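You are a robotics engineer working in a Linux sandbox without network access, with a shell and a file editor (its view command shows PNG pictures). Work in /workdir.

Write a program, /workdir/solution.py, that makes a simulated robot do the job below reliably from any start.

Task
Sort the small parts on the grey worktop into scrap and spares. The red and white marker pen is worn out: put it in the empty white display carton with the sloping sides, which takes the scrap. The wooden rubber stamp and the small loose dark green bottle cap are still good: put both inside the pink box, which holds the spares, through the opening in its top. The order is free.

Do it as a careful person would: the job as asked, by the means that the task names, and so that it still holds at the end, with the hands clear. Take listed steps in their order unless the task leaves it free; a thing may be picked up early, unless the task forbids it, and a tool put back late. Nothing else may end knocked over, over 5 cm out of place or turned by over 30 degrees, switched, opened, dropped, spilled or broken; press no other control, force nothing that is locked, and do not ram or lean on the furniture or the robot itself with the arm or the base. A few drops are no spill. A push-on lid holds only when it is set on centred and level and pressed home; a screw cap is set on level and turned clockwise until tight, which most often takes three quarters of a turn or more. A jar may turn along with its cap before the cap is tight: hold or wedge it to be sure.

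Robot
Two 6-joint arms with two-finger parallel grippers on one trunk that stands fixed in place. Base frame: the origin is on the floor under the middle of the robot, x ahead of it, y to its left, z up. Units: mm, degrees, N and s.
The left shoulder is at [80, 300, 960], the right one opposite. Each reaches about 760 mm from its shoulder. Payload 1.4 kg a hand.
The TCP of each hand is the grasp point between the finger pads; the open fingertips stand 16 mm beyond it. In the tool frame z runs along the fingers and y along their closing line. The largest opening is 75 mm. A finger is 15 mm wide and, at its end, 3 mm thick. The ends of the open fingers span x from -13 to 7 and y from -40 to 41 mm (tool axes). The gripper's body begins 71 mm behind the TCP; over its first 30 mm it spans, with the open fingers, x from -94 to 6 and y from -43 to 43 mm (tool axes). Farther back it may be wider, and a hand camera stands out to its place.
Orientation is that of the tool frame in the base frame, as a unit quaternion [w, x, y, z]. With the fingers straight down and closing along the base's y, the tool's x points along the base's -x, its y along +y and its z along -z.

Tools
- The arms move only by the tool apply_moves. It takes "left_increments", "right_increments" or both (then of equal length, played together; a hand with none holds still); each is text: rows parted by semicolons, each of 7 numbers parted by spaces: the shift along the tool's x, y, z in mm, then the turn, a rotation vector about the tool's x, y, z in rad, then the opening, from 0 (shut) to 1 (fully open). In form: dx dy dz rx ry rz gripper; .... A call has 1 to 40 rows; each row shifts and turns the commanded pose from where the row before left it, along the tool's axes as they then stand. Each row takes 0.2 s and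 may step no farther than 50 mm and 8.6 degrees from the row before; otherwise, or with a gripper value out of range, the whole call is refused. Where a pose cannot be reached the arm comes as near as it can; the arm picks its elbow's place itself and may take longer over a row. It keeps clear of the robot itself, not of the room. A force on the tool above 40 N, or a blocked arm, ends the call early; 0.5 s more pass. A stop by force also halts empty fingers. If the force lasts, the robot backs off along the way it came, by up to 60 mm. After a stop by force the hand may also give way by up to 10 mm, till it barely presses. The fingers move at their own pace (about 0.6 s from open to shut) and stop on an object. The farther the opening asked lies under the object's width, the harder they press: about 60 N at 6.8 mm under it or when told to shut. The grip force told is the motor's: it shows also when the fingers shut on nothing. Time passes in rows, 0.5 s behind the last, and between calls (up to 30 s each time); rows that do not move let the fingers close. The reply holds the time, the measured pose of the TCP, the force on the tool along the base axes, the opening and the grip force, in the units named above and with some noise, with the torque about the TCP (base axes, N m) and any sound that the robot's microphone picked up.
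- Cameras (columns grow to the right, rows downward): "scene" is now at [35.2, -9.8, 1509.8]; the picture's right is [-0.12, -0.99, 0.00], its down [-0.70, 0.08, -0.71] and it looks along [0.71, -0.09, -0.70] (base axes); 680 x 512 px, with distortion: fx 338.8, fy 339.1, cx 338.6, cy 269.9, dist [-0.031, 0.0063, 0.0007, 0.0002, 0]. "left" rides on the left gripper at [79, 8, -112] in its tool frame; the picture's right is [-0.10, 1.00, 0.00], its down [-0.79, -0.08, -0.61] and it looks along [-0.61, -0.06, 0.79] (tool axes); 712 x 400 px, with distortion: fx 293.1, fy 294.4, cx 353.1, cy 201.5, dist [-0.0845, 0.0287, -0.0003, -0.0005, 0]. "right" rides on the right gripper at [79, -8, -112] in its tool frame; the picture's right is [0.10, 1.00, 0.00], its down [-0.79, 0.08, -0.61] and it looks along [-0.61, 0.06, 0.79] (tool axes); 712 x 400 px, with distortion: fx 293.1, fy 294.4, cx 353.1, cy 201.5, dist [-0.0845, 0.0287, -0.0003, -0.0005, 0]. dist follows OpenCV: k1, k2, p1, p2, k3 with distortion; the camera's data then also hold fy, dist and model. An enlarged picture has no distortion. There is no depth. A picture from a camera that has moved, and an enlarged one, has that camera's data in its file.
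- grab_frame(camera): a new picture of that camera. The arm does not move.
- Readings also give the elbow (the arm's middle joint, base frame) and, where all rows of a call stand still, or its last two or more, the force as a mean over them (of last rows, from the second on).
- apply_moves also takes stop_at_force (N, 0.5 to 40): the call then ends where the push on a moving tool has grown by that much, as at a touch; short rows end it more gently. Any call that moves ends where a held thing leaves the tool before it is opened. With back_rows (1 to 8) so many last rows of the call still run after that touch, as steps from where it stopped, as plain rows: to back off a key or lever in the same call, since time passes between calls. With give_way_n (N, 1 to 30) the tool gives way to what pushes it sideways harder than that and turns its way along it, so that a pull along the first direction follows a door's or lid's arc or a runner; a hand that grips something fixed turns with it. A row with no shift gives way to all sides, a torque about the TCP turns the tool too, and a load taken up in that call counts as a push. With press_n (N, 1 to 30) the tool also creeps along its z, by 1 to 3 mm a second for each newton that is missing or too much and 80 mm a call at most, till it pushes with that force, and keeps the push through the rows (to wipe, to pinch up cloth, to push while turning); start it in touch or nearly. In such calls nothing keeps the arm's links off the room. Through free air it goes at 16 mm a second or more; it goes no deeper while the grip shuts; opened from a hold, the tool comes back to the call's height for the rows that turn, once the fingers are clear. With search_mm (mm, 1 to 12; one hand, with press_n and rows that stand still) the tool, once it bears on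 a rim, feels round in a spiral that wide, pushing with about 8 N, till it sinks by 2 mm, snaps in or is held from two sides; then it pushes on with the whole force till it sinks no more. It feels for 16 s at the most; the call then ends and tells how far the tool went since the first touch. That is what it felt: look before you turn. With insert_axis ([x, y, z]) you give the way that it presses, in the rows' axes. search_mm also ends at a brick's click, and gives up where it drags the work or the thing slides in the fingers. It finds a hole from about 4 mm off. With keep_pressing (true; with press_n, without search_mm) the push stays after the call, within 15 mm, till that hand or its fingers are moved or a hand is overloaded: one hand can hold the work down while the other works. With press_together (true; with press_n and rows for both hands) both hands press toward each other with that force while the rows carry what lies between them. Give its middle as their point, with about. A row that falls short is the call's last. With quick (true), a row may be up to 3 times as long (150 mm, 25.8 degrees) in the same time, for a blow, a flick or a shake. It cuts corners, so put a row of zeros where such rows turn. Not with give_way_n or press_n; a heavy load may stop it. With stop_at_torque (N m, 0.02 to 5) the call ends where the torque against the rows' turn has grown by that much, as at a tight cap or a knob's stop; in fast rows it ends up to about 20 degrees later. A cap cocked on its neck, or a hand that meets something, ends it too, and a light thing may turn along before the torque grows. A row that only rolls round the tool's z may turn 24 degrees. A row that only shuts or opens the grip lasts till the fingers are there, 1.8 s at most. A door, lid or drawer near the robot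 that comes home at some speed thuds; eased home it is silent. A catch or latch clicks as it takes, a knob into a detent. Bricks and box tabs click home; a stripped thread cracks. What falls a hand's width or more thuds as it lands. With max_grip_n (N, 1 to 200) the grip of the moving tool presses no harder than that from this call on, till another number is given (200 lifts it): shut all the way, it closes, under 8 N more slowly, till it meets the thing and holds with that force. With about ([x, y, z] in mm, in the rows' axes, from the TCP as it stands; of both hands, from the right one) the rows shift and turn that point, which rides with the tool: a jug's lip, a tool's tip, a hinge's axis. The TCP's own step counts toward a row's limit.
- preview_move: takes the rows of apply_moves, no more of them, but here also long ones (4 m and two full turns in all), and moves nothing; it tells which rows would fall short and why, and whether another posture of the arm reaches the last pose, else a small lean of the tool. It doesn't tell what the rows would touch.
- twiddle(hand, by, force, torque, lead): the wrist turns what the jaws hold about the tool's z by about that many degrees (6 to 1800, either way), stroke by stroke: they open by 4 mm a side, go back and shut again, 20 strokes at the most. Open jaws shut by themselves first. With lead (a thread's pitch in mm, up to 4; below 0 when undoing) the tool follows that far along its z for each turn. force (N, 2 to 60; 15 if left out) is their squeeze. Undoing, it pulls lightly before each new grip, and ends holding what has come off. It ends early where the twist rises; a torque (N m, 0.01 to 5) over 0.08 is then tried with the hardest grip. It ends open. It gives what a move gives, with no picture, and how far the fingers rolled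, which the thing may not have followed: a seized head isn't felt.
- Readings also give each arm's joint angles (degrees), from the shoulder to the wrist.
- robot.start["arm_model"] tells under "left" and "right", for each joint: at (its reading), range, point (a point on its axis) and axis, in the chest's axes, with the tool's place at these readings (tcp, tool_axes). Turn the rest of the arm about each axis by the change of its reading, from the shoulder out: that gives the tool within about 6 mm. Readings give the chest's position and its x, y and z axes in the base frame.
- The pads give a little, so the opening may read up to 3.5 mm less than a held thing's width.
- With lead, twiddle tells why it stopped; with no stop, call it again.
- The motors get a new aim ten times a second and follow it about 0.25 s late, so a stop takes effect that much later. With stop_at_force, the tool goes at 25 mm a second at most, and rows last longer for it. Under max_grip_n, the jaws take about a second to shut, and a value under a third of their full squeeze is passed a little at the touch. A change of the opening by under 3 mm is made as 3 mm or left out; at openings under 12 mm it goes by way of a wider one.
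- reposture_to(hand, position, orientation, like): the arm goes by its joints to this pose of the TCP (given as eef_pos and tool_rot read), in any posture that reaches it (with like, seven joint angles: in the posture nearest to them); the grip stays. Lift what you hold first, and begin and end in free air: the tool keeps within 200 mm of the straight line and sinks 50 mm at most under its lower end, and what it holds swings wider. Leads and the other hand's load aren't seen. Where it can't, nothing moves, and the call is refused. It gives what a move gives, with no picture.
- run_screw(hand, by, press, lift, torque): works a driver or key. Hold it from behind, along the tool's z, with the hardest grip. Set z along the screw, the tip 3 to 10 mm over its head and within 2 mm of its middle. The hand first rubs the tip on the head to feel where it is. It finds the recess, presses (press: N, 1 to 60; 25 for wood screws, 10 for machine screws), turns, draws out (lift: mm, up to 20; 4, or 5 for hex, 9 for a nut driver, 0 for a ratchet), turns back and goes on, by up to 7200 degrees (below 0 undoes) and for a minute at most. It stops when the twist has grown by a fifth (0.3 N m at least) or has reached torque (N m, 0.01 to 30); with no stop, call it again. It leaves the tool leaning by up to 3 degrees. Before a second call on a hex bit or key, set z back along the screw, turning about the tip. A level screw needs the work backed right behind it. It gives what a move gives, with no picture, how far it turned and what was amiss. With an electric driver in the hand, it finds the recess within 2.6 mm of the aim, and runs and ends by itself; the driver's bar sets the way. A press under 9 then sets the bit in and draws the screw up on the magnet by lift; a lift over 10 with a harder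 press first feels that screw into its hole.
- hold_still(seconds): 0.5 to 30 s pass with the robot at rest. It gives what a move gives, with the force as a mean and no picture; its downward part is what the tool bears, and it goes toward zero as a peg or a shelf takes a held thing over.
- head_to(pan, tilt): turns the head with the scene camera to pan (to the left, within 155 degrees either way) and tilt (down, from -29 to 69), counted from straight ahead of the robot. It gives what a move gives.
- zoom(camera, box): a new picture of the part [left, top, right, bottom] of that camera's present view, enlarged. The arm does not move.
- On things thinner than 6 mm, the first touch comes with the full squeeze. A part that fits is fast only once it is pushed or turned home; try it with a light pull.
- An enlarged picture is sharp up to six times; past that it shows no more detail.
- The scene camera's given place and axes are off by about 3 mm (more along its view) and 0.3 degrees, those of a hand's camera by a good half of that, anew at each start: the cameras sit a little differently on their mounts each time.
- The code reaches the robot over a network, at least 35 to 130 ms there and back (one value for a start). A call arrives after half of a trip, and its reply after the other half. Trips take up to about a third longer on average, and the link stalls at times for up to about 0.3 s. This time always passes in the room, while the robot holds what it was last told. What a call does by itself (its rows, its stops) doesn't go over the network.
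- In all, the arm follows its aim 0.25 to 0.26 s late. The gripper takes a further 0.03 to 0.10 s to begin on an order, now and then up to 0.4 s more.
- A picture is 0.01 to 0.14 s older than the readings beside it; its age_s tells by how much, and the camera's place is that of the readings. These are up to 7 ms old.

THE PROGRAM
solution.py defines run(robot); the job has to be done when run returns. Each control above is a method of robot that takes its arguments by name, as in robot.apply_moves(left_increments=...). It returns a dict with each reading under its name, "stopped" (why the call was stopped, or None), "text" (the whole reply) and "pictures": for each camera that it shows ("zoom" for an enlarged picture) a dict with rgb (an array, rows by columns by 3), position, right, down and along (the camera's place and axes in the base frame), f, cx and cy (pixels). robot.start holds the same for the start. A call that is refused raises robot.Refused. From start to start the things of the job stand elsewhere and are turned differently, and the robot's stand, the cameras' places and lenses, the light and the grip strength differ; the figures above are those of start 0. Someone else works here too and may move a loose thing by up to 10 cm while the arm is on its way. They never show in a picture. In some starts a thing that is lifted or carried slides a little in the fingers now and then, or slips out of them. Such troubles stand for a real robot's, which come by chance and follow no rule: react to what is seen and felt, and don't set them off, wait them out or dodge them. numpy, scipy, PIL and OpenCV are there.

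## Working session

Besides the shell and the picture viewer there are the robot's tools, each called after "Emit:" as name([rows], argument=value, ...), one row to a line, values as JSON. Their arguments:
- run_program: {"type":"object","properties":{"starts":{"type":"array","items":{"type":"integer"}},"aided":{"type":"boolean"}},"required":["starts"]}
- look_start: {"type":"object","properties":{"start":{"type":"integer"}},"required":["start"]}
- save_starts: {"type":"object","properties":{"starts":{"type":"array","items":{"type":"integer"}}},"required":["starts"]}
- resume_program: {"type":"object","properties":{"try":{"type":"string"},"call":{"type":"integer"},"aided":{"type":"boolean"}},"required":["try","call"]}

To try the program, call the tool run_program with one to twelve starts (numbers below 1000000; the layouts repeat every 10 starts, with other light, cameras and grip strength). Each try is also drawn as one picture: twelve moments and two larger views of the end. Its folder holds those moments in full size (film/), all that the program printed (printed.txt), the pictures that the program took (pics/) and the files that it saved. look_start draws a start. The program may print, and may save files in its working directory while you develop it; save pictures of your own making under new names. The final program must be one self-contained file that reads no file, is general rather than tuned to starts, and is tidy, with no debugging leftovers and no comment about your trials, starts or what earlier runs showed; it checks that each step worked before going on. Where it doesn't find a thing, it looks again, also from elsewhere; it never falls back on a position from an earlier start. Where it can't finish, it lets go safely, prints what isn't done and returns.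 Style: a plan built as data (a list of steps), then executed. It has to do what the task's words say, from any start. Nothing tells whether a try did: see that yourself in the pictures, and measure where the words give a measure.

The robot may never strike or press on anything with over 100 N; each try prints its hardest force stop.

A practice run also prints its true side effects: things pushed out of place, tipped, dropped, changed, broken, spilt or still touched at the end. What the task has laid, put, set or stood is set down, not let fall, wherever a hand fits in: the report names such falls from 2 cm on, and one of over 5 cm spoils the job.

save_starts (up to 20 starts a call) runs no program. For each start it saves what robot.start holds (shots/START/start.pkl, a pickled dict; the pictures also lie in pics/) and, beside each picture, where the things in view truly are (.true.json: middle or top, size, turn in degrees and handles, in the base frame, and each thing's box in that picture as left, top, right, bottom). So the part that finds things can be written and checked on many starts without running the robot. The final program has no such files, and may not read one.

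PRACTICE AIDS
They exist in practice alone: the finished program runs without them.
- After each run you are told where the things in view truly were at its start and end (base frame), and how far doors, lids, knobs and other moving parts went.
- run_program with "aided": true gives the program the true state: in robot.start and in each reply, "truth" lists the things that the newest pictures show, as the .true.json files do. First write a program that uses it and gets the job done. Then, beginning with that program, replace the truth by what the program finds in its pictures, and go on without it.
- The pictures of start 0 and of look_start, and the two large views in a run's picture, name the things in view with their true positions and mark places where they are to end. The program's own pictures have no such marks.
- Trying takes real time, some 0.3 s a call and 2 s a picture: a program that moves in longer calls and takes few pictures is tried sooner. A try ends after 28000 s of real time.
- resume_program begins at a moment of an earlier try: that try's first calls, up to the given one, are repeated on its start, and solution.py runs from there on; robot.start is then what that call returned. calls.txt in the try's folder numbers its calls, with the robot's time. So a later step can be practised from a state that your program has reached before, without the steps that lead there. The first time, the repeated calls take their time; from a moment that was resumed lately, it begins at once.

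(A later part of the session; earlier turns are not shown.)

```bash
cd /workdir; python3 -c "
import pickle, numpy as np, json
from PIL import Image
for g in range(5):
    ims=[pickle.load(open(f'shots/{i}/start.pkl','rb'))['pictures']['scene']['rgb'] for i in range(4*g,4*g+4)]
    print([i.shape for i in ims])
    Image.fromarray(np.vstack([np.hstack(ims[:2]),np.hstack(ims[2:])])).save(f'pics/g{g}.png')
for i in range(20):
    t=json.load(open(f'shots/{i}/pics/000_scene.true.json'))
    s=pickle.load(open(f'shots/{i}/start.pkl','rb'))
    print(i, s['left_eef_pos'], s['right_eef_pos'], s['pictures']['scene']['position'], s['pictures']['scene']['f'])
    if i<10:
      for o in (t if isinstance(t,list) else t.get('things',t)): print('   ',o)
"
```

```text
[(512, 680, 3), (512, 680, 3), (512, 680, 3), (512, 680, 3)]
[(512, 680, 3), (512, 680, 3), (512, 680, 3), (512, 680, 3)]
[(512, 680, 3), (512, 680, 3), (512, 680, 3), (512, 680, 3)]
[(512, 680, 3), (512, 680, 3), (512, 680, 3), (512, 680, 3)]
[(512, 680, 3), (512, 680, 3), (512, 680, 3), (512, 680, 3)]
0 [306.0, 302.3, 885.0] [307.0, -300.2, 884.7] [  35.2   -9.8 1509.8] 338.8
    {'name': 'rubber stamp', 'centre': [438.0, 158.0, 909.0], 'size': [62.0, 32.0, 78.0], 'yaw': -127.0, 'tilt': 0, 'foot_top_z': [870.0, 948.0], 'handles': [[438.0, 158.0, 931.0]], 'box': [220, 331, 251, 366]}
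    {'name': 'pink sweets box', 'centre': [608.0, 73.0, 897.0], 'size': [146.0, 120.0, 55.0], 'yaw': 104.0, 'tilt': 0, 'foot_top_z': [870.0, 925.0], 'box': [240, 254, 312, 318]}
    {'name': 'marker pen', 'centre': [433.0, -86.0, 879.0], 'size': [135.0, 20.0, 18.0], 'yaw': -148.0, 'tilt': 0, 'foot_top_z': [870.0, 888.0], 'box': [328, 321, 375, 368]}
    {'name': 'display carton', 'centre': [616.0, -218.0, 917.0], 'size': [122.0, 182.0, 95.0], 'yaw': -83.0, 'tilt': 0, 'foot_top_z': [870.0, 965.0], 'box': [358, 226, 428, 311]}
    {'name': 'lid', 'centre': [450.0, -226.0, 884.0], 'size': [24.0, 24.0, 28.0], 'yaw': -90.0, 'tilt': 0, 'foot_top_z': [870.0, 898.0], 'box': [405, 322, 417, 337]}
    {'name': 'sponge', 'centre': [445.0, 605.0, 956.0], 'corners': [[494.0, 627.0, 943.0], [406.0, 642.0, 943.0], [396.0, 583.0, 957.0], [484.0, 568.0, 969.0]], 'top_z': 972.0, 'box': [-23, 325, 17, 343]}
    {'name': 'spray bottle', 'centre': [530.0, 510.0, 1075.0], 'size': [111.0, 58.0, 270.0], 'yaw': 10.0, 'tilt': 0, 'foot_top_z': [940.0, 1210.0], 'box': [-23, 200, 82, 318]}
    {'name': 'spray bottle trigger', 'centre': [494.0, 504.0, 1165.0], 'handles': [[487.0, 502.0, 1160.0]], 'moves': 'turns', 'axis': [0.17, -0.98, 0.0], 'pivot': [498.0, 504.0, 1188.0], 'now': -0.0, 'shut_open': [0.0, 20.0], 'box': [-23, 233, -4, 259]}
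    {'name': 'microfibre cloth', 'centre': [611.0, -562.0, 873.0], 'corners': [[777.0, -713.0, 873.0], [757.0, -391.0, 875.0], [434.0, -404.0, 873.0], [455.0, -727.0, 874.0]], 'top_z': 876.0, 'own_corners': [[434.0, -404.0, 873.0], [455.0, -727.0, 874.0], [777.0, -713.0, 873.0], [757.0, -391.0, 875.0]], 'lies_open': 1.0, 'box': [438, 227, 588, 330]}
    {'name': 'cleaning cupboard drawer', 'centre': [587.0, -561.0, 740.0], 'handles': [[355.0, -561.0, 757.0]], 'moves': 'slides', 'axis': [-1.0, 0.0, 0.0], 'now': 0.0, 'shut_open': [0.0, 445.0], 'box': [438, 358, 577, 390]}
    {'name': 'top side unit drawer', 'centre': [587.0, -10.0, 744.0], 'handles': [[355.0, -10.0, 761.0]], 'moves': 'slides', 'axis': [-1.0, 0.0, 0.0], 'now': 0.0, 'shut_open': [0.0, 445.0], 'box': [184, 374, 443, 417]}
1 [397.1, 300.2, 886.1] [397.6, -297.2, 885.5] [  29.   -18.9 1502.5] 281.6
    {'name': 'rubber stamp', 'centre': [549.0, 198.0, 909.0], 'size': [62.0, 32.0, 78.0], 'yaw': 76.0, 'tilt': 0, 'foot_top_z': [870.0, 948.0], 'handles': [[549.0, 198.0, 931.0]], 'box': [202, 274, 228, 298]}
    {'name': 'pink sweets box', 'centre': [653.0, 51.0, 897.0], 'size': [146.0, 120.0, 55.0], 'yaw': -93.0, 'tilt': 0, 'foot_top_z': [870.0, 925.0], 'box': [236, 229, 291, 276]}
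    {'name': 'marker pen', 'centre': [466.0, -153.0, 879.0], 'size': [135.0, 20.0, 18.0], 'yaw': 23.0, 'tilt': 0, 'foot_top_z': [870.0, 888.0], 'box': [329, 274, 364, 310]}
    {'name': 'display carton', 'centre': [642.0, -214.0, 917.0], 'size': [122.0, 182.0, 95.0], 'yaw': 29.0, 'tilt': 0, 'foot_top_z': [870.0, 965.0], 'box': [314, 221, 383, 271]}
    {'name': 'lid', 'centre': [500.0, -239.0, 884.0], 'size': [24.0, 24.0, 28.0], 'yaw': -90.0, 'tilt': 0, 'foot_top_z': [870.0, 898.0], 'box': [368, 268, 376, 281]}
    {'name': 'spray bottle', 'centre': [580.0, 510.0, 1075.0], 'size': [111.0, 58.0, 270.0], 'yaw': 10.0, 'tilt': 0, 'foot_top_z': [940.0, 1210.0], 'box': [-21, 196, 77, 285]}
    {'name': 'microfibre cloth', 'centre': [661.0, -562.0, 873.0], 'corners': [[827.0, -713.0, 873.0], [807.0, -391.0, 875.0], [484.0, -404.0, 873.0], [505.0, -727.0, 874.0]], 'top_z': 876.0, 'own_corners': [[484.0, -404.0, 873.0], [505.0, -727.0, 874.0], [827.0, -713.0, 873.0], [807.0, -391.0, 875.0]], 'lies_open': 1.0, 'box': [384, 190, 486, 270]}
    {'name': 'spray bottle trigger', 'centre': [544.0, 504.0, 1165.0], 'handles': [[537.0, 502.0, 1160.0]], 'moves': 'turns', 'axis': [0.17, -0.98, 0.0], 'pivot': [548.0, 504.0, 1188.0], 'now': -0.0, 'shut_open': [0.0, 20.0], 'box': [-20, 225, 10, 247]}
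    {'name': 'cleaning cupboard drawer', 'centre': [637.0, -561.0, 740.0], 'handles': [[405.0, -561.0, 757.0]], 'moves': 'slides', 'axis': [-1.0, 0.0, 0.0], 'now': 0.0, 'shut_open': [0.0, 445.0], 'box': [393, 292, 468, 321]}
    {'name': 'top side unit drawer', 'centre': [637.0, -10.0, 744.0], 'handles': [[405.0, -10.0, 761.0]], 'moves': 'slides', 'axis': [-1.0, 0.0, 0.0], 'now': 0.0, 'shut_open': [0.0, 445.0], 'box': [192, 306, 396, 363]}
    {'name': 'shampoo bottle', 'centre': [730.0, 493.0, 1030.0], 'size': [58.0, 45.0, 180.0], 'yaw': 58.0, 'tilt': 0, 'foot_top_z': [940.0, 1120.0], 'box': [54, 195, 114, 256]}
    {'name': 'ink pad', 'centre': [850.0, -219.0, 878.0], 'size': [110.0, 144.0, 16.0], 'yaw': -90.0, 'tilt': 0, 'foot_top_z': [870.0, 886.0], 'box': [318, 192, 356, 221]}
    {'name': 'barcode scanner trigger', 'centre': [797.0, 125.0, 995.0], 'handles': [[789.0, 124.0, 990.0]], 'moves': 'turns', 'axis': [0.17, -0.98, 0.0], 'pivot': [802.0, 126.0, 1014.0], 'now': -0.0, 'shut_open': [0.0, 12.0], 'box': [226, 197, 234, 207]}
2 [305.8, 300.0, 885.3] [305.9, -300.6, 884.4] [  34.9  -11.  1509.7] 285.7
    {'name': 'rubber stamp', 'centre': [516.0, 201.0, 909.0], 'size': [62.0, 32.0, 78.0], 'yaw': -93.0, 'tilt': 0, 'foot_top_z': [870.0, 948.0], 'handles': [[516.0, 201.0, 931.0]], 'box': [224, 302, 250, 327]}
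    {'name': 'pink sweets box', 'centre': [627.0, 32.0, 897.0], 'size': [146.0, 120.0, 55.0], 'yaw': -93.0, 'tilt': 0, 'foot_top_z': [870.0, 925.0], 'box': [270, 258, 325, 302]}
    {'name': 'marker pen', 'centre': [461.0, -3.0, 879.0], 'size': [135.0, 20.0, 18.0], 'yaw': 1.0, 'tilt': 0, 'foot_top_z': [870.0, 888.0], 'box': [309, 307, 320, 354]}
    {'name': 'display carton', 'centre': [580.0, -184.0, 917.0], 'size': [122.0, 182.0, 95.0], 'yaw': -175.0, 'tilt': 0, 'foot_top_z': [870.0, 965.0], 'box': [338, 249, 415, 312]}
    {'name': 'lid', 'centre': [450.0, -242.0, 884.0], 'size': [24.0, 24.0, 28.0], 'yaw': -90.0, 'tilt': 0, 'foot_top_z': [870.0, 898.0], 'box': [400, 315, 410, 328]}
    {'name': 'sponge', 'centre': [445.0, 605.0, 956.0], 'corners': [[494.0, 627.0, 943.0], [406.0, 642.0, 943.0], [396.0, 583.0, 957.0], [484.0, 568.0, 969.0]], 'top_z': 972.0, 'box': [10, 323, 71, 356]}
    {'name': 'spray bottle', 'centre': [530.0, 510.0, 1075.0], 'size': [111.0, 58.0, 270.0], 'yaw': 10.0, 'tilt': 0, 'foot_top_z': [940.0, 1210.0], 'box': [7, 218, 120, 322]}
    {'name': 'spray bottle trigger', 'centre': [494.0, 504.0, 1165.0], 'handles': [[487.0, 502.0, 1160.0]], 'moves': 'turns', 'axis': [0.17, -0.98, 0.0], 'pivot': [498.0, 504.0, 1188.0], 'now': -0.0, 'shut_open': [0.0, 20.0], 'box': [23, 246, 47, 268]}
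    {'name': 'microfibre cloth', 'centre': [611.0, -562.0, 873.0], 'corners': [[777.0, -713.0, 873.0], [757.0, -391.0, 875.0], [434.0, -404.0, 873.0], [455.0, -727.0, 874.0]], 'top_z': 876.0, 'own_corners': [[434.0, -404.0, 873.0], [455.0, -727.0, 874.0], [777.0, -713.0, 873.0], [757.0, -391.0, 875.0]], 'lies_open': 1.0, 'box': [419, 235, 554, 320]}
    {'name': 'cleaning cupboard drawer', 'centre': [587.0, -561.0, 740.0], 'handles': [[355.0, -561.0, 757.0]], 'moves': 'slides', 'axis': [-1.0, 0.0, 0.0], 'now': 0.0, 'shut_open': [0.0, 445.0], 'box': [422, 343, 549, 372]}
    {'name': 'top side unit drawer', 'centre': [587.0, -10.0, 744.0], 'handles': [[355.0, -10.0, 761.0]], 'moves': 'slides', 'axis': [-1.0, 0.0, 0.0], 'now': 0.0, 'shut_open': [0.0, 445.0], 'box': [210, 359, 426, 397]}
3 [398.1, 299.2, 885.4] [397.6, -299.6, 885.2] [  38.1  -16.3 1517.7] 301.2
    {'name': 'rubber stamp', 'centre': [548.0, 110.0, 909.0], 'size': [62.0, 32.0, 78.0], 'yaw': -16.0, 'tilt': 0, 'foot_top_z': [870.0, 948.0], 'handles': [[548.0, 110.0, 931.0]], 'box': [242, 325, 262, 357]}
    {'name': 'pink sweets box', 'centre': [690.0, 43.0, 897.0], 'size': [146.0, 120.0, 55.0], 'yaw': 93.0, 'tilt': 0, 'foot_top_z': [870.0, 925.0], 'box': [248, 275, 304, 324]}
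    {'name': 'marker pen', 'centre': [516.0, -170.0, 879.0], 'size': [135.0, 20.0, 18.0], 'yaw': 43.0, 'tilt': 0, 'foot_top_z': [870.0, 888.0], 'box': [339, 323, 385, 354]}
    {'name': 'display carton', 'centre': [656.0, -279.0, 917.0], 'size': [122.0, 182.0, 95.0], 'yaw': -4.0, 'tilt': 0, 'foot_top_z': [870.0, 965.0], 'box': [352, 264, 418, 316]}
    {'name': 'lid', 'centre': [500.0, -310.0, 884.0], 'size': [24.0, 24.0, 28.0], 'yaw': -90.0, 'tilt': 0, 'foot_top_z': [870.0, 898.0]}
    {'name': 'spray bottle', 'centre': [580.0, 460.0, 1075.0], 'size': [111.0, 58.0, 270.0], 'yaw': 10.0, 'tilt': 0, 'foot_top_z': [940.0, 1210.0], 'box': [13, 241, 108, 355]}
    {'name': 'spray bottle trigger', 'centre': [544.0, 454.0, 1165.0], 'handles': [[537.0, 452.0, 1160.0]], 'moves': 'turns', 'axis': [0.17, -0.98, 0.0], 'pivot': [548.0, 454.0, 1188.0], 'now': -0.0, 'shut_open': [0.0, 20.0], 'box': [27, 268, 48, 291]}
    {'name': 'top side unit drawer', 'centre': [637.0, -60.0, 744.0], 'handles': [[405.0, -60.0, 761.0]], 'moves': 'slides', 'axis': [-1.0, 0.0, 0.0], 'now': 0.0, 'shut_open': [0.0, 445.0], 'box': [207, 371, 431, 427]}
    {'name': 'microfibre cloth', 'centre': [661.0, -612.0, 873.0], 'corners': [[827.0, -763.0, 873.0], [807.0, -441.0, 875.0], [484.0, -454.0, 873.0], [505.0, -777.0, 874.0]], 'top_z': 876.0, 'own_corners': [[484.0, -454.0, 873.0], [505.0, -777.0, 874.0], [827.0, -763.0, 873.0], [807.0, -441.0, 875.0]], 'lies_open': 1.0, 'box': [415, 248, 533, 333]}
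    {'name': 'cleaning cupboard drawer', 'centre': [637.0, -611.0, 740.0], 'handles': [[405.0, -611.0, 757.0]], 'moves': 'slides', 'axis': [-1.0, 0.0, 0.0], 'now': 0.0, 'shut_open': [0.0, 445.0], 'box': [426, 360, 497, 388]}
    {'name': 'shampoo bottle', 'centre': [759.0, 480.0, 1030.0], 'size': [58.0, 45.0, 180.0], 'yaw': -161.0, 'tilt': 0, 'foot_top_z': [940.0, 1120.0], 'box': [82, 236, 127, 298]}
    {'name': 'ink pad', 'centre': [850.0, -290.0, 878.0], 'size': [110.0, 144.0, 16.0], 'yaw': -90.0, 'tilt': 0, 'foot_top_z': [870.0, 886.0], 'box': [351, 245, 391, 272]}
    {'name': 'second side unit drawer', 'centre': [637.0, -60.0, 609.0], 'handles': [[405.0, -60.0, 625.0]], 'moves': 'slides', 'axis': [-1.0, 0.0, 0.0], 'now': 0.0, 'shut_open': [0.0, 445.0], 'box': [216, 387, 426, 447]}
4 [396.9, 299.4, 886.8] [398.3, -302.0, 885.6] [  19.2  -27.9 1494.2] 305.5
    {'name': 'rubber stamp', 'centre': [444.0, -61.0, 909.0], 'size': [62.0, 32.0, 78.0], 'yaw': 166.0, 'tilt': 0, 'foot_top_z': [870.0, 948.0], 'handles': [[444.0, -61.0, 931.0]], 'box': [270, 253, 289, 286]}
    {'name': 'pink sweets box', 'centre': [577.0, 36.0, 897.0], 'size': [146.0, 120.0, 55.0], 'yaw': 167.0, 'tilt': 0, 'foot_top_z': [870.0, 925.0], 'box': [197, 209, 255, 274]}
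    {'name': 'marker pen', 'centre': [473.0, -193.0, 879.0], 'size': [135.0, 20.0, 18.0], 'yaw': -12.0, 'tilt': 0, 'foot_top_z': [870.0, 888.0], 'box': [319, 226, 335, 271]}
    {'name': 'display carton', 'centre': [655.0, -176.0, 917.0], 'size': [122.0, 182.0, 95.0], 'yaw': 158.0, 'tilt': 0, 'foot_top_z': [870.0, 965.0], 'box': [263, 163, 330, 221]}
    {'name': 'lid', 'centre': [500.0, -273.0, 884.0], 'size': [24.0, 24.0, 28.0], 'yaw': -90.0, 'tilt': 0, 'foot_top_z': [870.0, 898.0]}
    {'name': 'spray bottle', 'centre': [580.0, 510.0, 1075.0], 'size': [111.0, 58.0, 270.0], 'yaw': 10.0, 'tilt': 0, 'foot_top_z': [940.0, 1210.0], 'box': [-22, 257, -13, 263]}
    {'name': 'microfibre cloth', 'centre': [661.0, -562.0, 873.0], 'corners': [[827.0, -713.0, 873.0], [807.0, -391.0, 875.0], [484.0, -404.0, 873.0], [505.0, -727.0, 874.0]], 'top_z': 876.0, 'own_corners': [[484.0, -404.0, 873.0], [505.0, -727.0, 874.0], [827.0, -713.0, 873.0], [807.0, -391.0, 875.0]], 'lies_open': 1.0, 'box': [346, 130, 469, 220]}
    {'name': 'cleaning cupboard drawer', 'centre': [637.0, -561.0, 740.0], 'handles': [[405.0, -561.0, 757.0]], 'moves': 'slides', 'axis': [-1.0, 0.0, 0.0], 'now': 0.0, 'shut_open': [0.0, 445.0], 'box': [368, 241, 440, 280]}
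    {'name': 'shampoo bottle', 'centre': [692.0, 533.0, 1030.0], 'size': [58.0, 45.0, 180.0], 'yaw': -14.0, 'tilt': 0, 'foot_top_z': [940.0, 1120.0], 'box': [-22, 230, 8, 261]}
    {'name': 'top side unit drawer', 'centre': [637.0, -10.0, 744.0], 'handles': [[405.0, -10.0, 761.0]], 'moves': 'slides', 'axis': [-1.0, 0.0, 0.0], 'now': 0.0, 'shut_open': [0.0, 445.0], 'box': [152, 264, 370, 354]}
    {'name': 'ink pad', 'centre': [850.0, -253.0, 878.0], 'size': [110.0, 144.0, 16.0], 'yaw': -90.0, 'tilt': 0, 'foot_top_z': [870.0, 886.0], 'box': [279, 141, 325, 176]}
5 [230.3, 505.1, 988.6] [397.7, -300.7, 885.7] [  21.7   24.1 1495.3] 360.0
    {'name': 'rubber stamp', 'centre': [527.0, 287.0, 909.0], 'size': [62.0, 32.0, 78.0], 'yaw': -82.0, 'tilt': 0, 'foot_top_z': [870.0, 948.0], 'handles': [[527.0, 287.0, 931.0]], 'box': [290, 200, 319, 231]}
    {'name': 'pink sweets box', 'centre': [655.0, 232.0, 897.0], 'size': [146.0, 120.0, 55.0], 'yaw': -12.0, 'tilt': 0, 'foot_top_z': [870.0, 925.0], 'box': [308, 153, 383, 222]}
    {'name': 'marker pen', 'centre': [451.0, 39.0, 879.0], 'size': [135.0, 20.0, 18.0], 'yaw': 119.0, 'tilt': 0, 'foot_top_z': [870.0, 888.0], 'box': [370, 272, 437, 288]}
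    {'name': 'display carton', 'centre': [653.0, 38.0, 917.0], 'size': [122.0, 182.0, 95.0], 'yaw': -72.0, 'tilt': 0, 'foot_top_z': [870.0, 965.0], 'box': [395, 154, 457, 245]}
    {'name': 'lid', 'centre': [500.0, -70.0, 884.0], 'size': [24.0, 24.0, 28.0], 'yaw': -90.0, 'tilt': 0, 'foot_top_z': [870.0, 898.0], 'box': [453, 266, 468, 282]}
    {'name': 'sponge', 'centre': [495.0, 655.0, 956.0], 'corners': [[544.0, 677.0, 943.0], [456.0, 692.0, 943.0], [446.0, 633.0, 957.0], [534.0, 618.0, 969.0]], 'top_z': 972.0, 'box': [122, 150, 175, 192]}
    {'name': 'microfibre cloth', 'centre': [661.0, -512.0, 873.0], 'corners': [[827.0, -663.0, 873.0], [807.0, -341.0, 875.0], [484.0, -354.0, 873.0], [505.0, -677.0, 874.0]], 'top_z': 876.0, 'own_corners': [[484.0, -354.0, 873.0], [505.0, -677.0, 874.0], [827.0, -663.0, 873.0], [807.0, -341.0, 875.0]], 'lies_open': 1.0, 'box': [590, 208, 701, 345]}
    {'name': 'cleaning cupboard drawer', 'centre': [637.0, -511.0, 740.0], 'handles': [[405.0, -511.0, 757.0]], 'moves': 'slides', 'axis': [-1.0, 0.0, 0.0], 'now': 0.0, 'shut_open': [0.0, 445.0], 'box': [516, 346, 701, 427]}
    {'name': 'spray bottle', 'centre': [580.0, 560.0, 1075.0], 'size': [111.0, 58.0, 270.0], 'yaw': 10.0, 'tilt': 0, 'foot_top_z': [940.0, 1210.0], 'box': [144, 34, 222, 175]}
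    {'name': 'spray bottle trigger', 'centre': [544.0, 554.0, 1165.0], 'handles': [[537.0, 552.0, 1160.0]], 'moves': 'turns', 'axis': [0.17, -0.98, 0.0], 'pivot': [548.0, 554.0, 1188.0], 'now': -0.0, 'shut_open': [0.0, 20.0], 'box': [155, 63, 172, 90]}
    {'name': 'top side unit drawer', 'centre': [637.0, 40.0, 744.0], 'handles': [[405.0, 40.0, 761.0]], 'moves': 'slides', 'axis': [-1.0, 0.0, 0.0], 'now': 0.0, 'shut_open': [0.0, 445.0], 'box': [276, 270, 531, 362]}
6 [304.7, 299.1, 885.9] [397.8, -299.7, 885.7] [  18.    29.9 1493.9] 349.5
    {'name': 'rubber stamp', 'centre': [453.0, 268.0, 909.0], 'size': [62.0, 32.0, 78.0], 'yaw': -70.0, 'tilt': 0, 'foot_top_z': [870.0, 948.0], 'handles': [[453.0, 268.0, 931.0]], 'box': [311, 218, 338, 249]}
    {'name': 'pink sweets box', 'centre': [605.0, 269.0, 897.0], 'size': [146.0, 120.0, 55.0], 'yaw': 105.0, 'tilt': 0, 'foot_top_z': [870.0, 925.0], 'box': [315, 163, 385, 222]}
    {'name': 'marker pen', 'centre': [541.0, 59.0, 879.0], 'size': [135.0, 20.0, 18.0], 'yaw': -75.0, 'tilt': 0, 'foot_top_z': [870.0, 888.0], 'box': [394, 237, 457, 252]}
    {'name': 'display carton', 'centre': [660.0, 13.0, 917.0], 'size': [122.0, 182.0, 95.0], 'yaw': 0.0, 'tilt': 0, 'foot_top_z': [870.0, 965.0], 'box': [413, 160, 503, 248]}
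    {'name': 'lid', 'centre': [500.0, -67.0, 884.0], 'size': [24.0, 24.0, 28.0], 'yaw': -90.0, 'tilt': 0, 'foot_top_z': [870.0, 898.0], 'box': [470, 269, 486, 286]}
    {'name': 'microfibre cloth', 'centre': [661.0, -512.0, 873.0], 'corners': [[827.0, -663.0, 873.0], [807.0, -341.0, 875.0], [484.0, -354.0, 873.0], [505.0, -677.0, 874.0]], 'top_z': 876.0, 'own_corners': [[484.0, -354.0, 873.0], [505.0, -677.0, 874.0], [827.0, -663.0, 873.0], [807.0, -341.0, 875.0]], 'lies_open': 1.0, 'box': [617, 222, 701, 362]}
    {'name': 'cleaning cupboard drawer', 'centre': [637.0, -511.0, 740.0], 'handles': [[405.0, -511.0, 757.0]], 'moves': 'slides', 'axis': [-1.0, 0.0, 0.0], 'now': 0.0, 'shut_open': [0.0, 445.0], 'box': [527, 355, 701, 447]}
    {'name': 'spray bottle', 'centre': [580.0, 560.0, 1075.0], 'size': [111.0, 58.0, 270.0], 'yaw': 10.0, 'tilt': 0, 'foot_top_z': [940.0, 1210.0], 'box': [189, 25, 256, 162]}
    {'name': 'sponge', 'centre': [495.0, 655.0, 956.0], 'corners': [[544.0, 677.0, 943.0], [456.0, 692.0, 943.0], [446.0, 633.0, 957.0], [534.0, 618.0, 969.0]], 'top_z': 972.0, 'box': [161, 137, 211, 166]}
    {'name': 'top side unit drawer', 'centre': [637.0, 40.0, 744.0], 'handles': [[405.0, 40.0, 761.0]], 'moves': 'slides', 'axis': [-1.0, 0.0, 0.0], 'now': 0.0, 'shut_open': [0.0, 445.0], 'box': [298, 259, 545, 369]}
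    {'name': 'spray bottle trigger', 'centre': [544.0, 554.0, 1165.0], 'handles': [[537.0, 552.0, 1160.0]], 'moves': 'turns', 'axis': [0.17, -0.98, 0.0], 'pivot': [548.0, 554.0, 1188.0], 'now': -0.0, 'shut_open': [0.0, 20.0], 'box': [199, 54, 212, 79]}
7 [247.2, 490.6, 985.2] [398.6, -298.8, 885.8] [  38.8    8.7 1517. ] 360.8
    {'name': 'rubber stamp', 'centre': [511.0, 265.0, 909.0], 'size': [62.0, 32.0, 78.0], 'yaw': -63.0, 'tilt': 0, 'foot_top_z': [870.0, 948.0], 'handles': [[511.0, 265.0, 931.0]], 'box': [226, 323, 257, 358]}
    {'name': 'pink sweets box', 'centre': [581.0, 102.0, 897.0], 'size': [146.0, 120.0, 55.0], 'yaw': 126.0, 'tilt': 0, 'foot_top_z': [870.0, 925.0], 'box': [278, 287, 361, 363]}
    {'name': 'marker pen', 'centre': [451.0, 171.0, 879.0], 'size': [135.0, 20.0, 18.0], 'yaw': 98.0, 'tilt': 0, 'foot_top_z': [870.0, 888.0], 'box': [243, 370, 311, 380]}
    {'name': 'display carton', 'centre': [645.0, -123.0, 917.0], 'size': [122.0, 182.0, 95.0], 'yaw': 75.0, 'tilt': 0, 'foot_top_z': [870.0, 965.0], 'box': [382, 284, 449, 355]}
    {'name': 'lid', 'centre': [500.0, -126.0, 884.0], 'size': [24.0, 24.0, 28.0], 'yaw': -90.0, 'tilt': 0, 'foot_top_z': [870.0, 898.0], 'box': [417, 358, 431, 375]}
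    {'name': 'sponge', 'centre': [495.0, 605.0, 956.0], 'corners': [[544.0, 627.0, 943.0], [456.0, 642.0, 943.0], [446.0, 583.0, 957.0], [534.0, 568.0, 969.0]], 'top_z': 972.0, 'box': [45, 293, 107, 339]}
    {'name': 'spray bottle', 'centre': [580.0, 510.0, 1075.0], 'size': [111.0, 58.0, 270.0], 'yaw': 10.0, 'tilt': 0, 'foot_top_z': [940.0, 1210.0], 'box': [74, 182, 158, 310]}
    {'name': 'spray bottle trigger', 'centre': [544.0, 504.0, 1165.0], 'handles': [[537.0, 502.0, 1160.0]], 'moves': 'turns', 'axis': [0.17, -0.98, 0.0], 'pivot': [548.0, 504.0, 1188.0], 'now': -0.0, 'shut_open': [0.0, 20.0], 'box': [85, 210, 103, 233]}
    {'name': 'microfibre cloth', 'centre': [661.0, -562.0, 873.0], 'corners': [[827.0, -713.0, 873.0], [807.0, -391.0, 875.0], [484.0, -404.0, 873.0], [505.0, -727.0, 874.0]], 'top_z': 876.0, 'own_corners': [[484.0, -404.0, 873.0], [505.0, -727.0, 874.0], [827.0, -713.0, 873.0], [807.0, -391.0, 875.0]], 'lies_open': 1.0, 'box': [514, 280, 677, 388]}
    {'name': 'cleaning cupboard drawer', 'centre': [637.0, -561.0, 740.0], 'handles': [[405.0, -561.0, 757.0]], 'moves': 'slides', 'axis': [-1.0, 0.0, 0.0], 'now': 0.0, 'shut_open': [0.0, 445.0], 'box': [494, 424, 631, 465]}
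    {'name': 'top side unit drawer', 'centre': [637.0, -10.0, 744.0], 'handles': [[405.0, -10.0, 761.0]], 'moves': 'slides', 'axis': [-1.0, 0.0, 0.0], 'now': 0.0, 'shut_open': [0.0, 445.0], 'box': [230, 398, 504, 444]}
8 [393.2, 301.4, 889.4] [306.9, -300.0, 884.6] [ 3.4900e+01 -9.0000e-01  1.5084e+03] 281.9
    {'name': 'rubber stamp', 'centre': [449.0, 132.0, 909.0], 'size': [62.0, 32.0, 78.0], 'yaw': -104.0, 'tilt': 0, 'foot_top_z': [870.0, 948.0], 'handles': [[449.0, 132.0, 931.0]], 'box': [274, 307, 300, 332]}
    {'name': 'pink sweets box', 'centre': [585.0, 85.0, 897.0], 'size': [146.0, 120.0, 55.0], 'yaw': 36.0, 'tilt': 0, 'foot_top_z': [870.0, 925.0], 'box': [276, 253, 339, 313]}
    {'name': 'marker pen', 'centre': [457.0, -25.0, 879.0], 'size': [135.0, 20.0, 18.0], 'yaw': -95.0, 'tilt': 0, 'foot_top_z': [870.0, 888.0], 'box': [321, 316, 372, 327]}
    {'name': 'display carton', 'centre': [599.0, -169.0, 917.0], 'size': [122.0, 182.0, 95.0], 'yaw': -4.0, 'tilt': 0, 'foot_top_z': [870.0, 965.0], 'box': [362, 245, 427, 301]}
    {'name': 'lid', 'centre': [450.0, -228.0, 884.0], 'size': [24.0, 24.0, 28.0], 'yaw': -90.0, 'tilt': 0, 'foot_top_z': [870.0, 898.0], 'box': [417, 315, 429, 330]}
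    {'name': 'spray bottle', 'centre': [530.0, 560.0, 1075.0], 'size': [111.0, 58.0, 270.0], 'yaw': 10.0, 'tilt': 0, 'foot_top_z': [940.0, 1210.0], 'box': [43, 191, 135, 275]}
    {'name': 'top side unit drawer', 'centre': [587.0, 40.0, 744.0], 'handles': [[355.0, 40.0, 761.0]], 'moves': 'slides', 'axis': [-1.0, 0.0, 0.0], 'now': 0.0, 'shut_open': [0.0, 445.0], 'box': [216, 362, 429, 381]}
    {'name': 'microfibre cloth', 'centre': [611.0, -512.0, 873.0], 'corners': [[777.0, -663.0, 873.0], [757.0, -341.0, 875.0], [434.0, -354.0, 873.0], [455.0, -677.0, 874.0]], 'top_z': 876.0, 'own_corners': [[434.0, -354.0, 873.0], [455.0, -677.0, 874.0], [777.0, -663.0, 873.0], [757.0, -341.0, 875.0]], 'lies_open': 1.0, 'box': [436, 244, 560, 324]}
    {'name': 'cleaning cupboard drawer', 'centre': [587.0, -511.0, 740.0], 'handles': [[355.0, -511.0, 757.0]], 'moves': 'slides', 'axis': [-1.0, 0.0, 0.0], 'now': 0.0, 'shut_open': [0.0, 445.0], 'box': [424, 360, 576, 380]}
    {'name': 'spray bottle trigger', 'centre': [494.0, 554.0, 1165.0], 'handles': [[487.0, 552.0, 1160.0]], 'moves': 'turns', 'axis': [0.17, -0.98, 0.0], 'pivot': [498.0, 554.0, 1188.0], 'now': -0.0, 'shut_open': [0.0, 20.0], 'box': [56, 218, 77, 238]}
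    {'name': 'barcode scanner trigger', 'centre': [747.0, 136.0, 995.0], 'handles': [[739.0, 135.0, 990.0]], 'moves': 'turns', 'axis': [0.17, -0.98, 0.0], 'pivot': [752.0, 137.0, 1014.0], 'now': -0.0, 'shut_open': [0.0, 12.0], 'box': [290, 218, 296, 226]}
    {'name': 'shampoo bottle', 'centre': [696.0, 549.0, 1030.0], 'size': [58.0, 45.0, 180.0], 'yaw': -91.0, 'tilt': 0, 'foot_top_z': [940.0, 1120.0], 'box': [126, 193, 169, 250]}
    {'name': 'barcode scanner', 'centre': [780.0, 142.0, 966.0], 'size': [66.0, 115.0, 193.0], 'yaw': -80.0, 'tilt': 0, 'foot_top_z': [870.0, 1063.0], 'handles': [[783.0, 143.0, 945.0]], 'box': [278, 195, 304, 254]}
    {'name': 'second side unit drawer', 'centre': [587.0, 40.0, 609.0], 'handles': [[355.0, 40.0, 625.0]], 'moves': 'slides', 'axis': [-1.0, 0.0, 0.0], 'now': 0.0, 'shut_open': [0.0, 445.0], 'box': [224, 374, 423, 399]}
9 [306.0, 300.4, 884.9] [306.7, -300.2, 884.7] [  30.6  -12.2 1503. ] 357.9
    {'name': 'rubber stamp', 'centre': [406.0, 147.0, 909.0], 'size': [62.0, 32.0, 78.0], 'yaw': 153.0, 'tilt': 0, 'foot_top_z': [870.0, 948.0], 'handles': [[406.0, 147.0, 931.0]], 'box': [210, 322, 241, 362]}
    {'name': 'pink sweets box', 'centre': [589.0, 156.0, 897.0], 'size': [146.0, 120.0, 55.0], 'yaw': -32.0, 'tilt': 0, 'foot_top_z': [870.0, 925.0], 'box': [176, 231, 265, 309]}
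    {'name': 'marker pen', 'centre': [482.0, -30.0, 879.0], 'size': [135.0, 20.0, 18.0], 'yaw': 87.0, 'tilt': 0, 'foot_top_z': [870.0, 888.0], 'box': [280, 295, 345, 309]}
    {'name': 'display carton', 'centre': [608.0, -202.0, 917.0], 'size': [122.0, 182.0, 95.0], 'yaw': 69.0, 'tilt': 0, 'foot_top_z': [870.0, 965.0], 'box': [346, 219, 407, 285]}
    {'name': 'lid', 'centre': [450.0, -223.0, 884.0], 'size': [24.0, 24.0, 28.0], 'yaw': -90.0, 'tilt': 0, 'foot_top_z': [870.0, 898.0], 'box': [399, 292, 411, 309]}
    {'name': 'spray bottle', 'centre': [530.0, 510.0, 1075.0], 'size': [111.0, 58.0, 270.0], 'yaw': 10.0, 'tilt': 0, 'foot_top_z': [940.0, 1210.0], 'box': [-24, 226, 51, 302]}
    {'name': 'microfibre cloth', 'centre': [611.0, -562.0, 873.0], 'corners': [[777.0, -713.0, 873.0], [757.0, -391.0, 875.0], [434.0, -404.0, 873.0], [455.0, -727.0, 874.0]], 'top_z': 876.0, 'own_corners': [[434.0, -404.0, 873.0], [455.0, -727.0, 874.0], [777.0, -713.0, 873.0], [757.0, -391.0, 875.0]], 'lies_open': 1.0, 'box': [432, 188, 590, 294]}
    {'name': 'cleaning cupboard drawer', 'centre': [587.0, -561.0, 740.0], 'handles': [[355.0, -561.0, 757.0]], 'moves': 'slides', 'axis': [-1.0, 0.0, 0.0], 'now': 0.0, 'shut_open': [0.0, 445.0], 'box': [435, 322, 591, 361]}
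    {'name': 'top side unit drawer', 'centre': [587.0, -10.0, 744.0], 'handles': [[355.0, -10.0, 761.0]], 'moves': 'slides', 'axis': [-1.0, 0.0, 0.0], 'now': 0.0, 'shut_open': [0.0, 445.0], 'box': [171, 345, 440, 398]}
    {'name': 'shampoo bottle', 'centre': [697.0, 480.0, 1030.0], 'size': [58.0, 45.0, 180.0], 'yaw': -100.0, 'tilt': 0, 'foot_top_z': [940.0, 1120.0], 'box': [20, 166, 90, 244]}
10 [306.3, 298.9, 885.2] [306.9, -300.7, 884.7] [  29.5  -16.1 1502.4] 332.4
11 [398.1, 300.8, 885.5] [397.5, -300.9, 885.4] [  22.1   -8.5 1491.6] 279.1
12 [304.8, 301.7, 884.7] [305.2, -301.8, 884.2] [  38.9    6.9 1516.8] 283.2
13 [397.7, 297.4, 886.1] [397.7, -299.5, 885.4] [  25.1  -26.5 1500.5] 347.9
14 [396.7, 300.1, 886.4] [399.2, -300.5, 885.5] [  30.5  -25.2 1507.5] 351.3
15 [230.1, 505.1, 989.6] [397.6, -303.0, 885.4] [  29.8   -2.6 1500.5] 307.0
16 [304.2, 301.2, 885.4] [397.5, -299.4, 885.3] [  31.1   14.1 1504.3] 362.7
17 [246.9, 490.8, 984.7] [397.9, -303.1, 885.4] [  32.8   19.6 1509. ] 345.5
18 [393.2, 302.7, 888.9] [306.9, -299.8, 884.6] [  24.     2.1 1493.2] 337.8
19 [306.5, 297.6, 885.1] [306.8, -300.6, 884.8] [ 2.9500e+01 -4.0000e-01  1.5001e+03] 383.7
```

View /workdir/pics/g0.png

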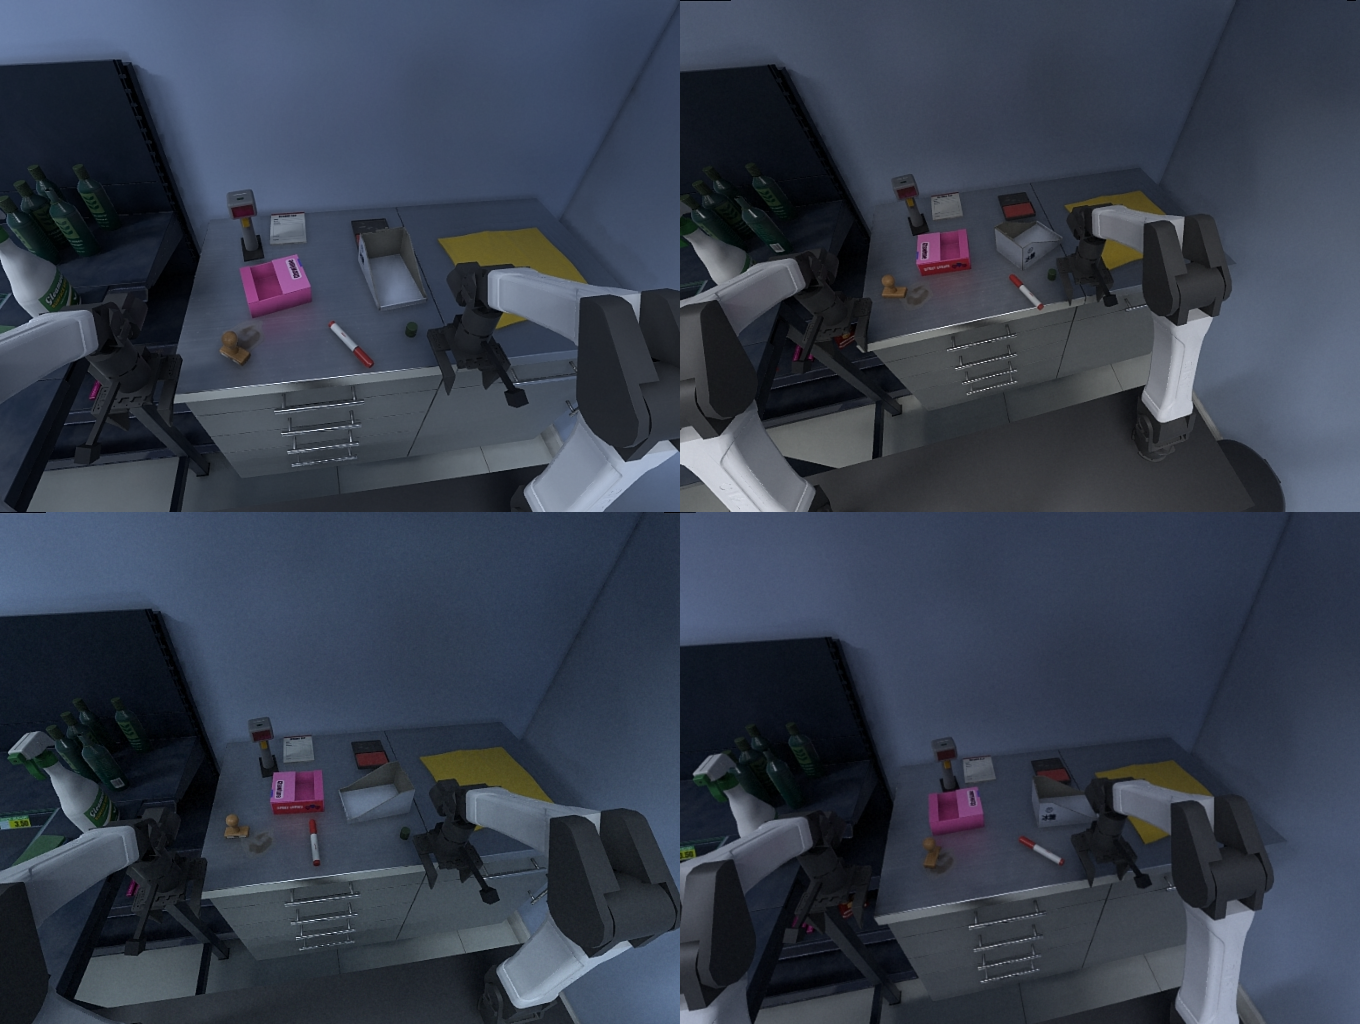

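View /workdir/pics/g1.png

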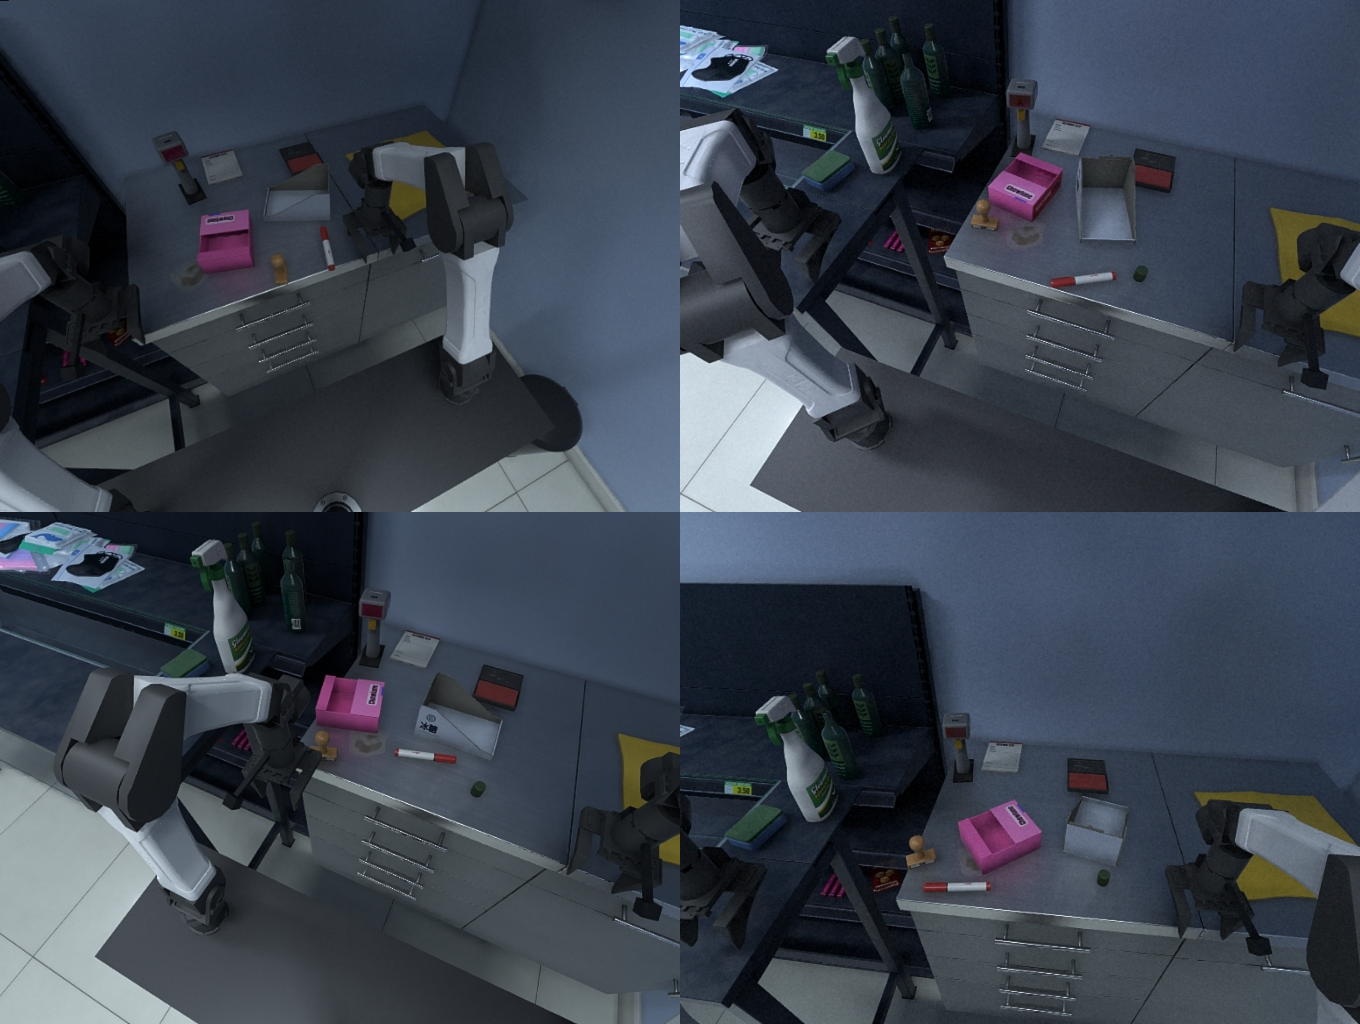

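View /workdir/pics/g2.png

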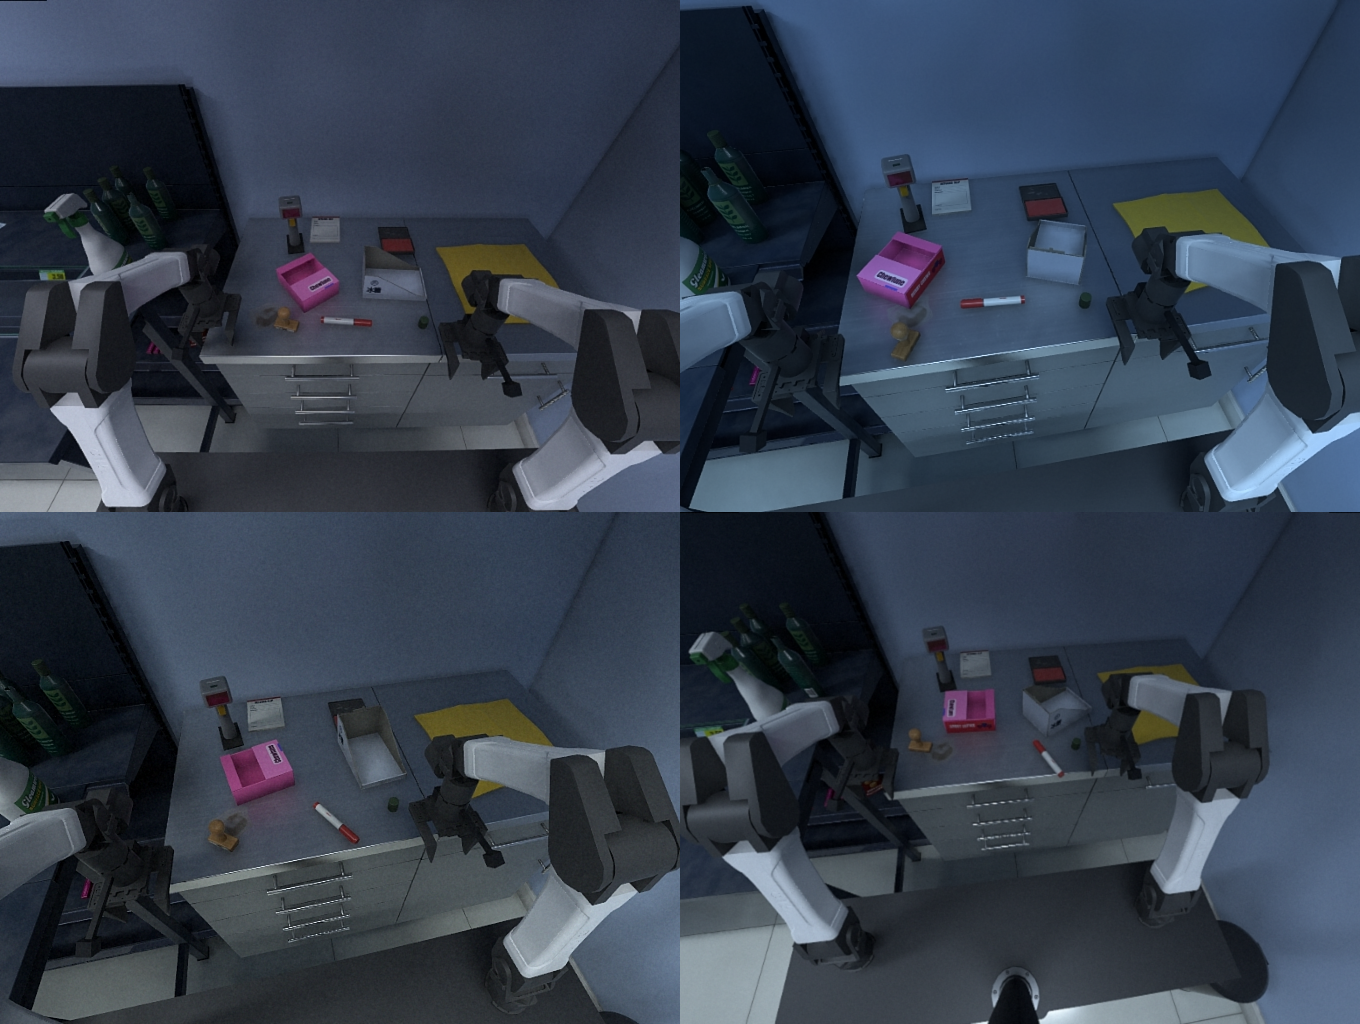

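```bash
cd /workdir; mkdir -p dev; cat > solution.py <<'EOF'
import numpy as np, pickle
from scipy.spatial.transform import Rotation as Rot

def run(robot):
    log = []
    def show(tag, r, h):
        print(tag, r['time_s'], r[h+'_eef_pos'], r[h+'_tool_rot'], r[h+'_contact_force'], r[h+'_width'], r[h+'_joint angles'], r['stopped'], list(r['pictures']))
    truth = {t['name']: t for t in robot.start['truth']} if isinstance(robot.start['truth'], list) else robot.start['truth']
    print(truth)
    for name in ['pink sweets box', 'display carton', 'rubber stamp', 'lid', 'marker pen']:
        b = truth[name]['box']
        if isinstance(b, dict): b = b['scene']
        cx, cy = (b[0]+b[2])/2, (b[1]+b[3])/2
        r = robot.zoom(camera='scene', box=[cx-57, cy-43, cx+57, cy+43])
        print(name, {k: (v.shape if k == 'rgb' else v) for k, v in r['pictures']['zoom'].items()}, list(r))
    up = '0 0 -40 0 0 0 1;' * 3
    r = robot.apply_moves(left_increments=up[:-1], right_increments=up[:-1])
    print(r['text'])
    show('up', r, 'right')
    for i in range(3):
        r = robot.apply_moves(right_increments='0 0 0 0 0 0 1'); show('still', r, 'right')
    r = robot.apply_moves(right_increments='-30 40 0 0 0 0 1;-30 40 0 0 0 0 1;-30 40 0 0 0 0 1;-30 40 0 0 0 0 1'); show('mv', r, 'right')
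    r = robot.hold_still(seconds=1); show('hold', r, 'right')
    r = robot.grab_frame(camera='right'); r = robot.grab_frame(camera='scene')
    r = robot.zoom(camera='right', box=[178, 100, 534, 300])
    print({k: (v.shape if k == 'rgb' else v) for k, v in r['pictures']['zoom'].items()})
    r = robot.preview_move(right_increments='-300 0 0 0 0 0 1'); print(r['text'])
    for i in range(4):
        r = robot.apply_moves(right_increments='0 3 0 0 0 0 1'); show('y3', r, 'right')
    for i in range(4):
        r = robot.apply_moves(right_increments='0 0 3 0 0 0 1'); show('z3', r, 'right')
    for i in range(4):
        r = robot.apply_moves(right_increments='0 0 -3 0 0 0 1'); show('z-3', r, 'right')
    r = robot.head_to(pan=-10, tilt=55); print(r['text'], list(r['pictures']))
EOF
```

```text
(no output)
```

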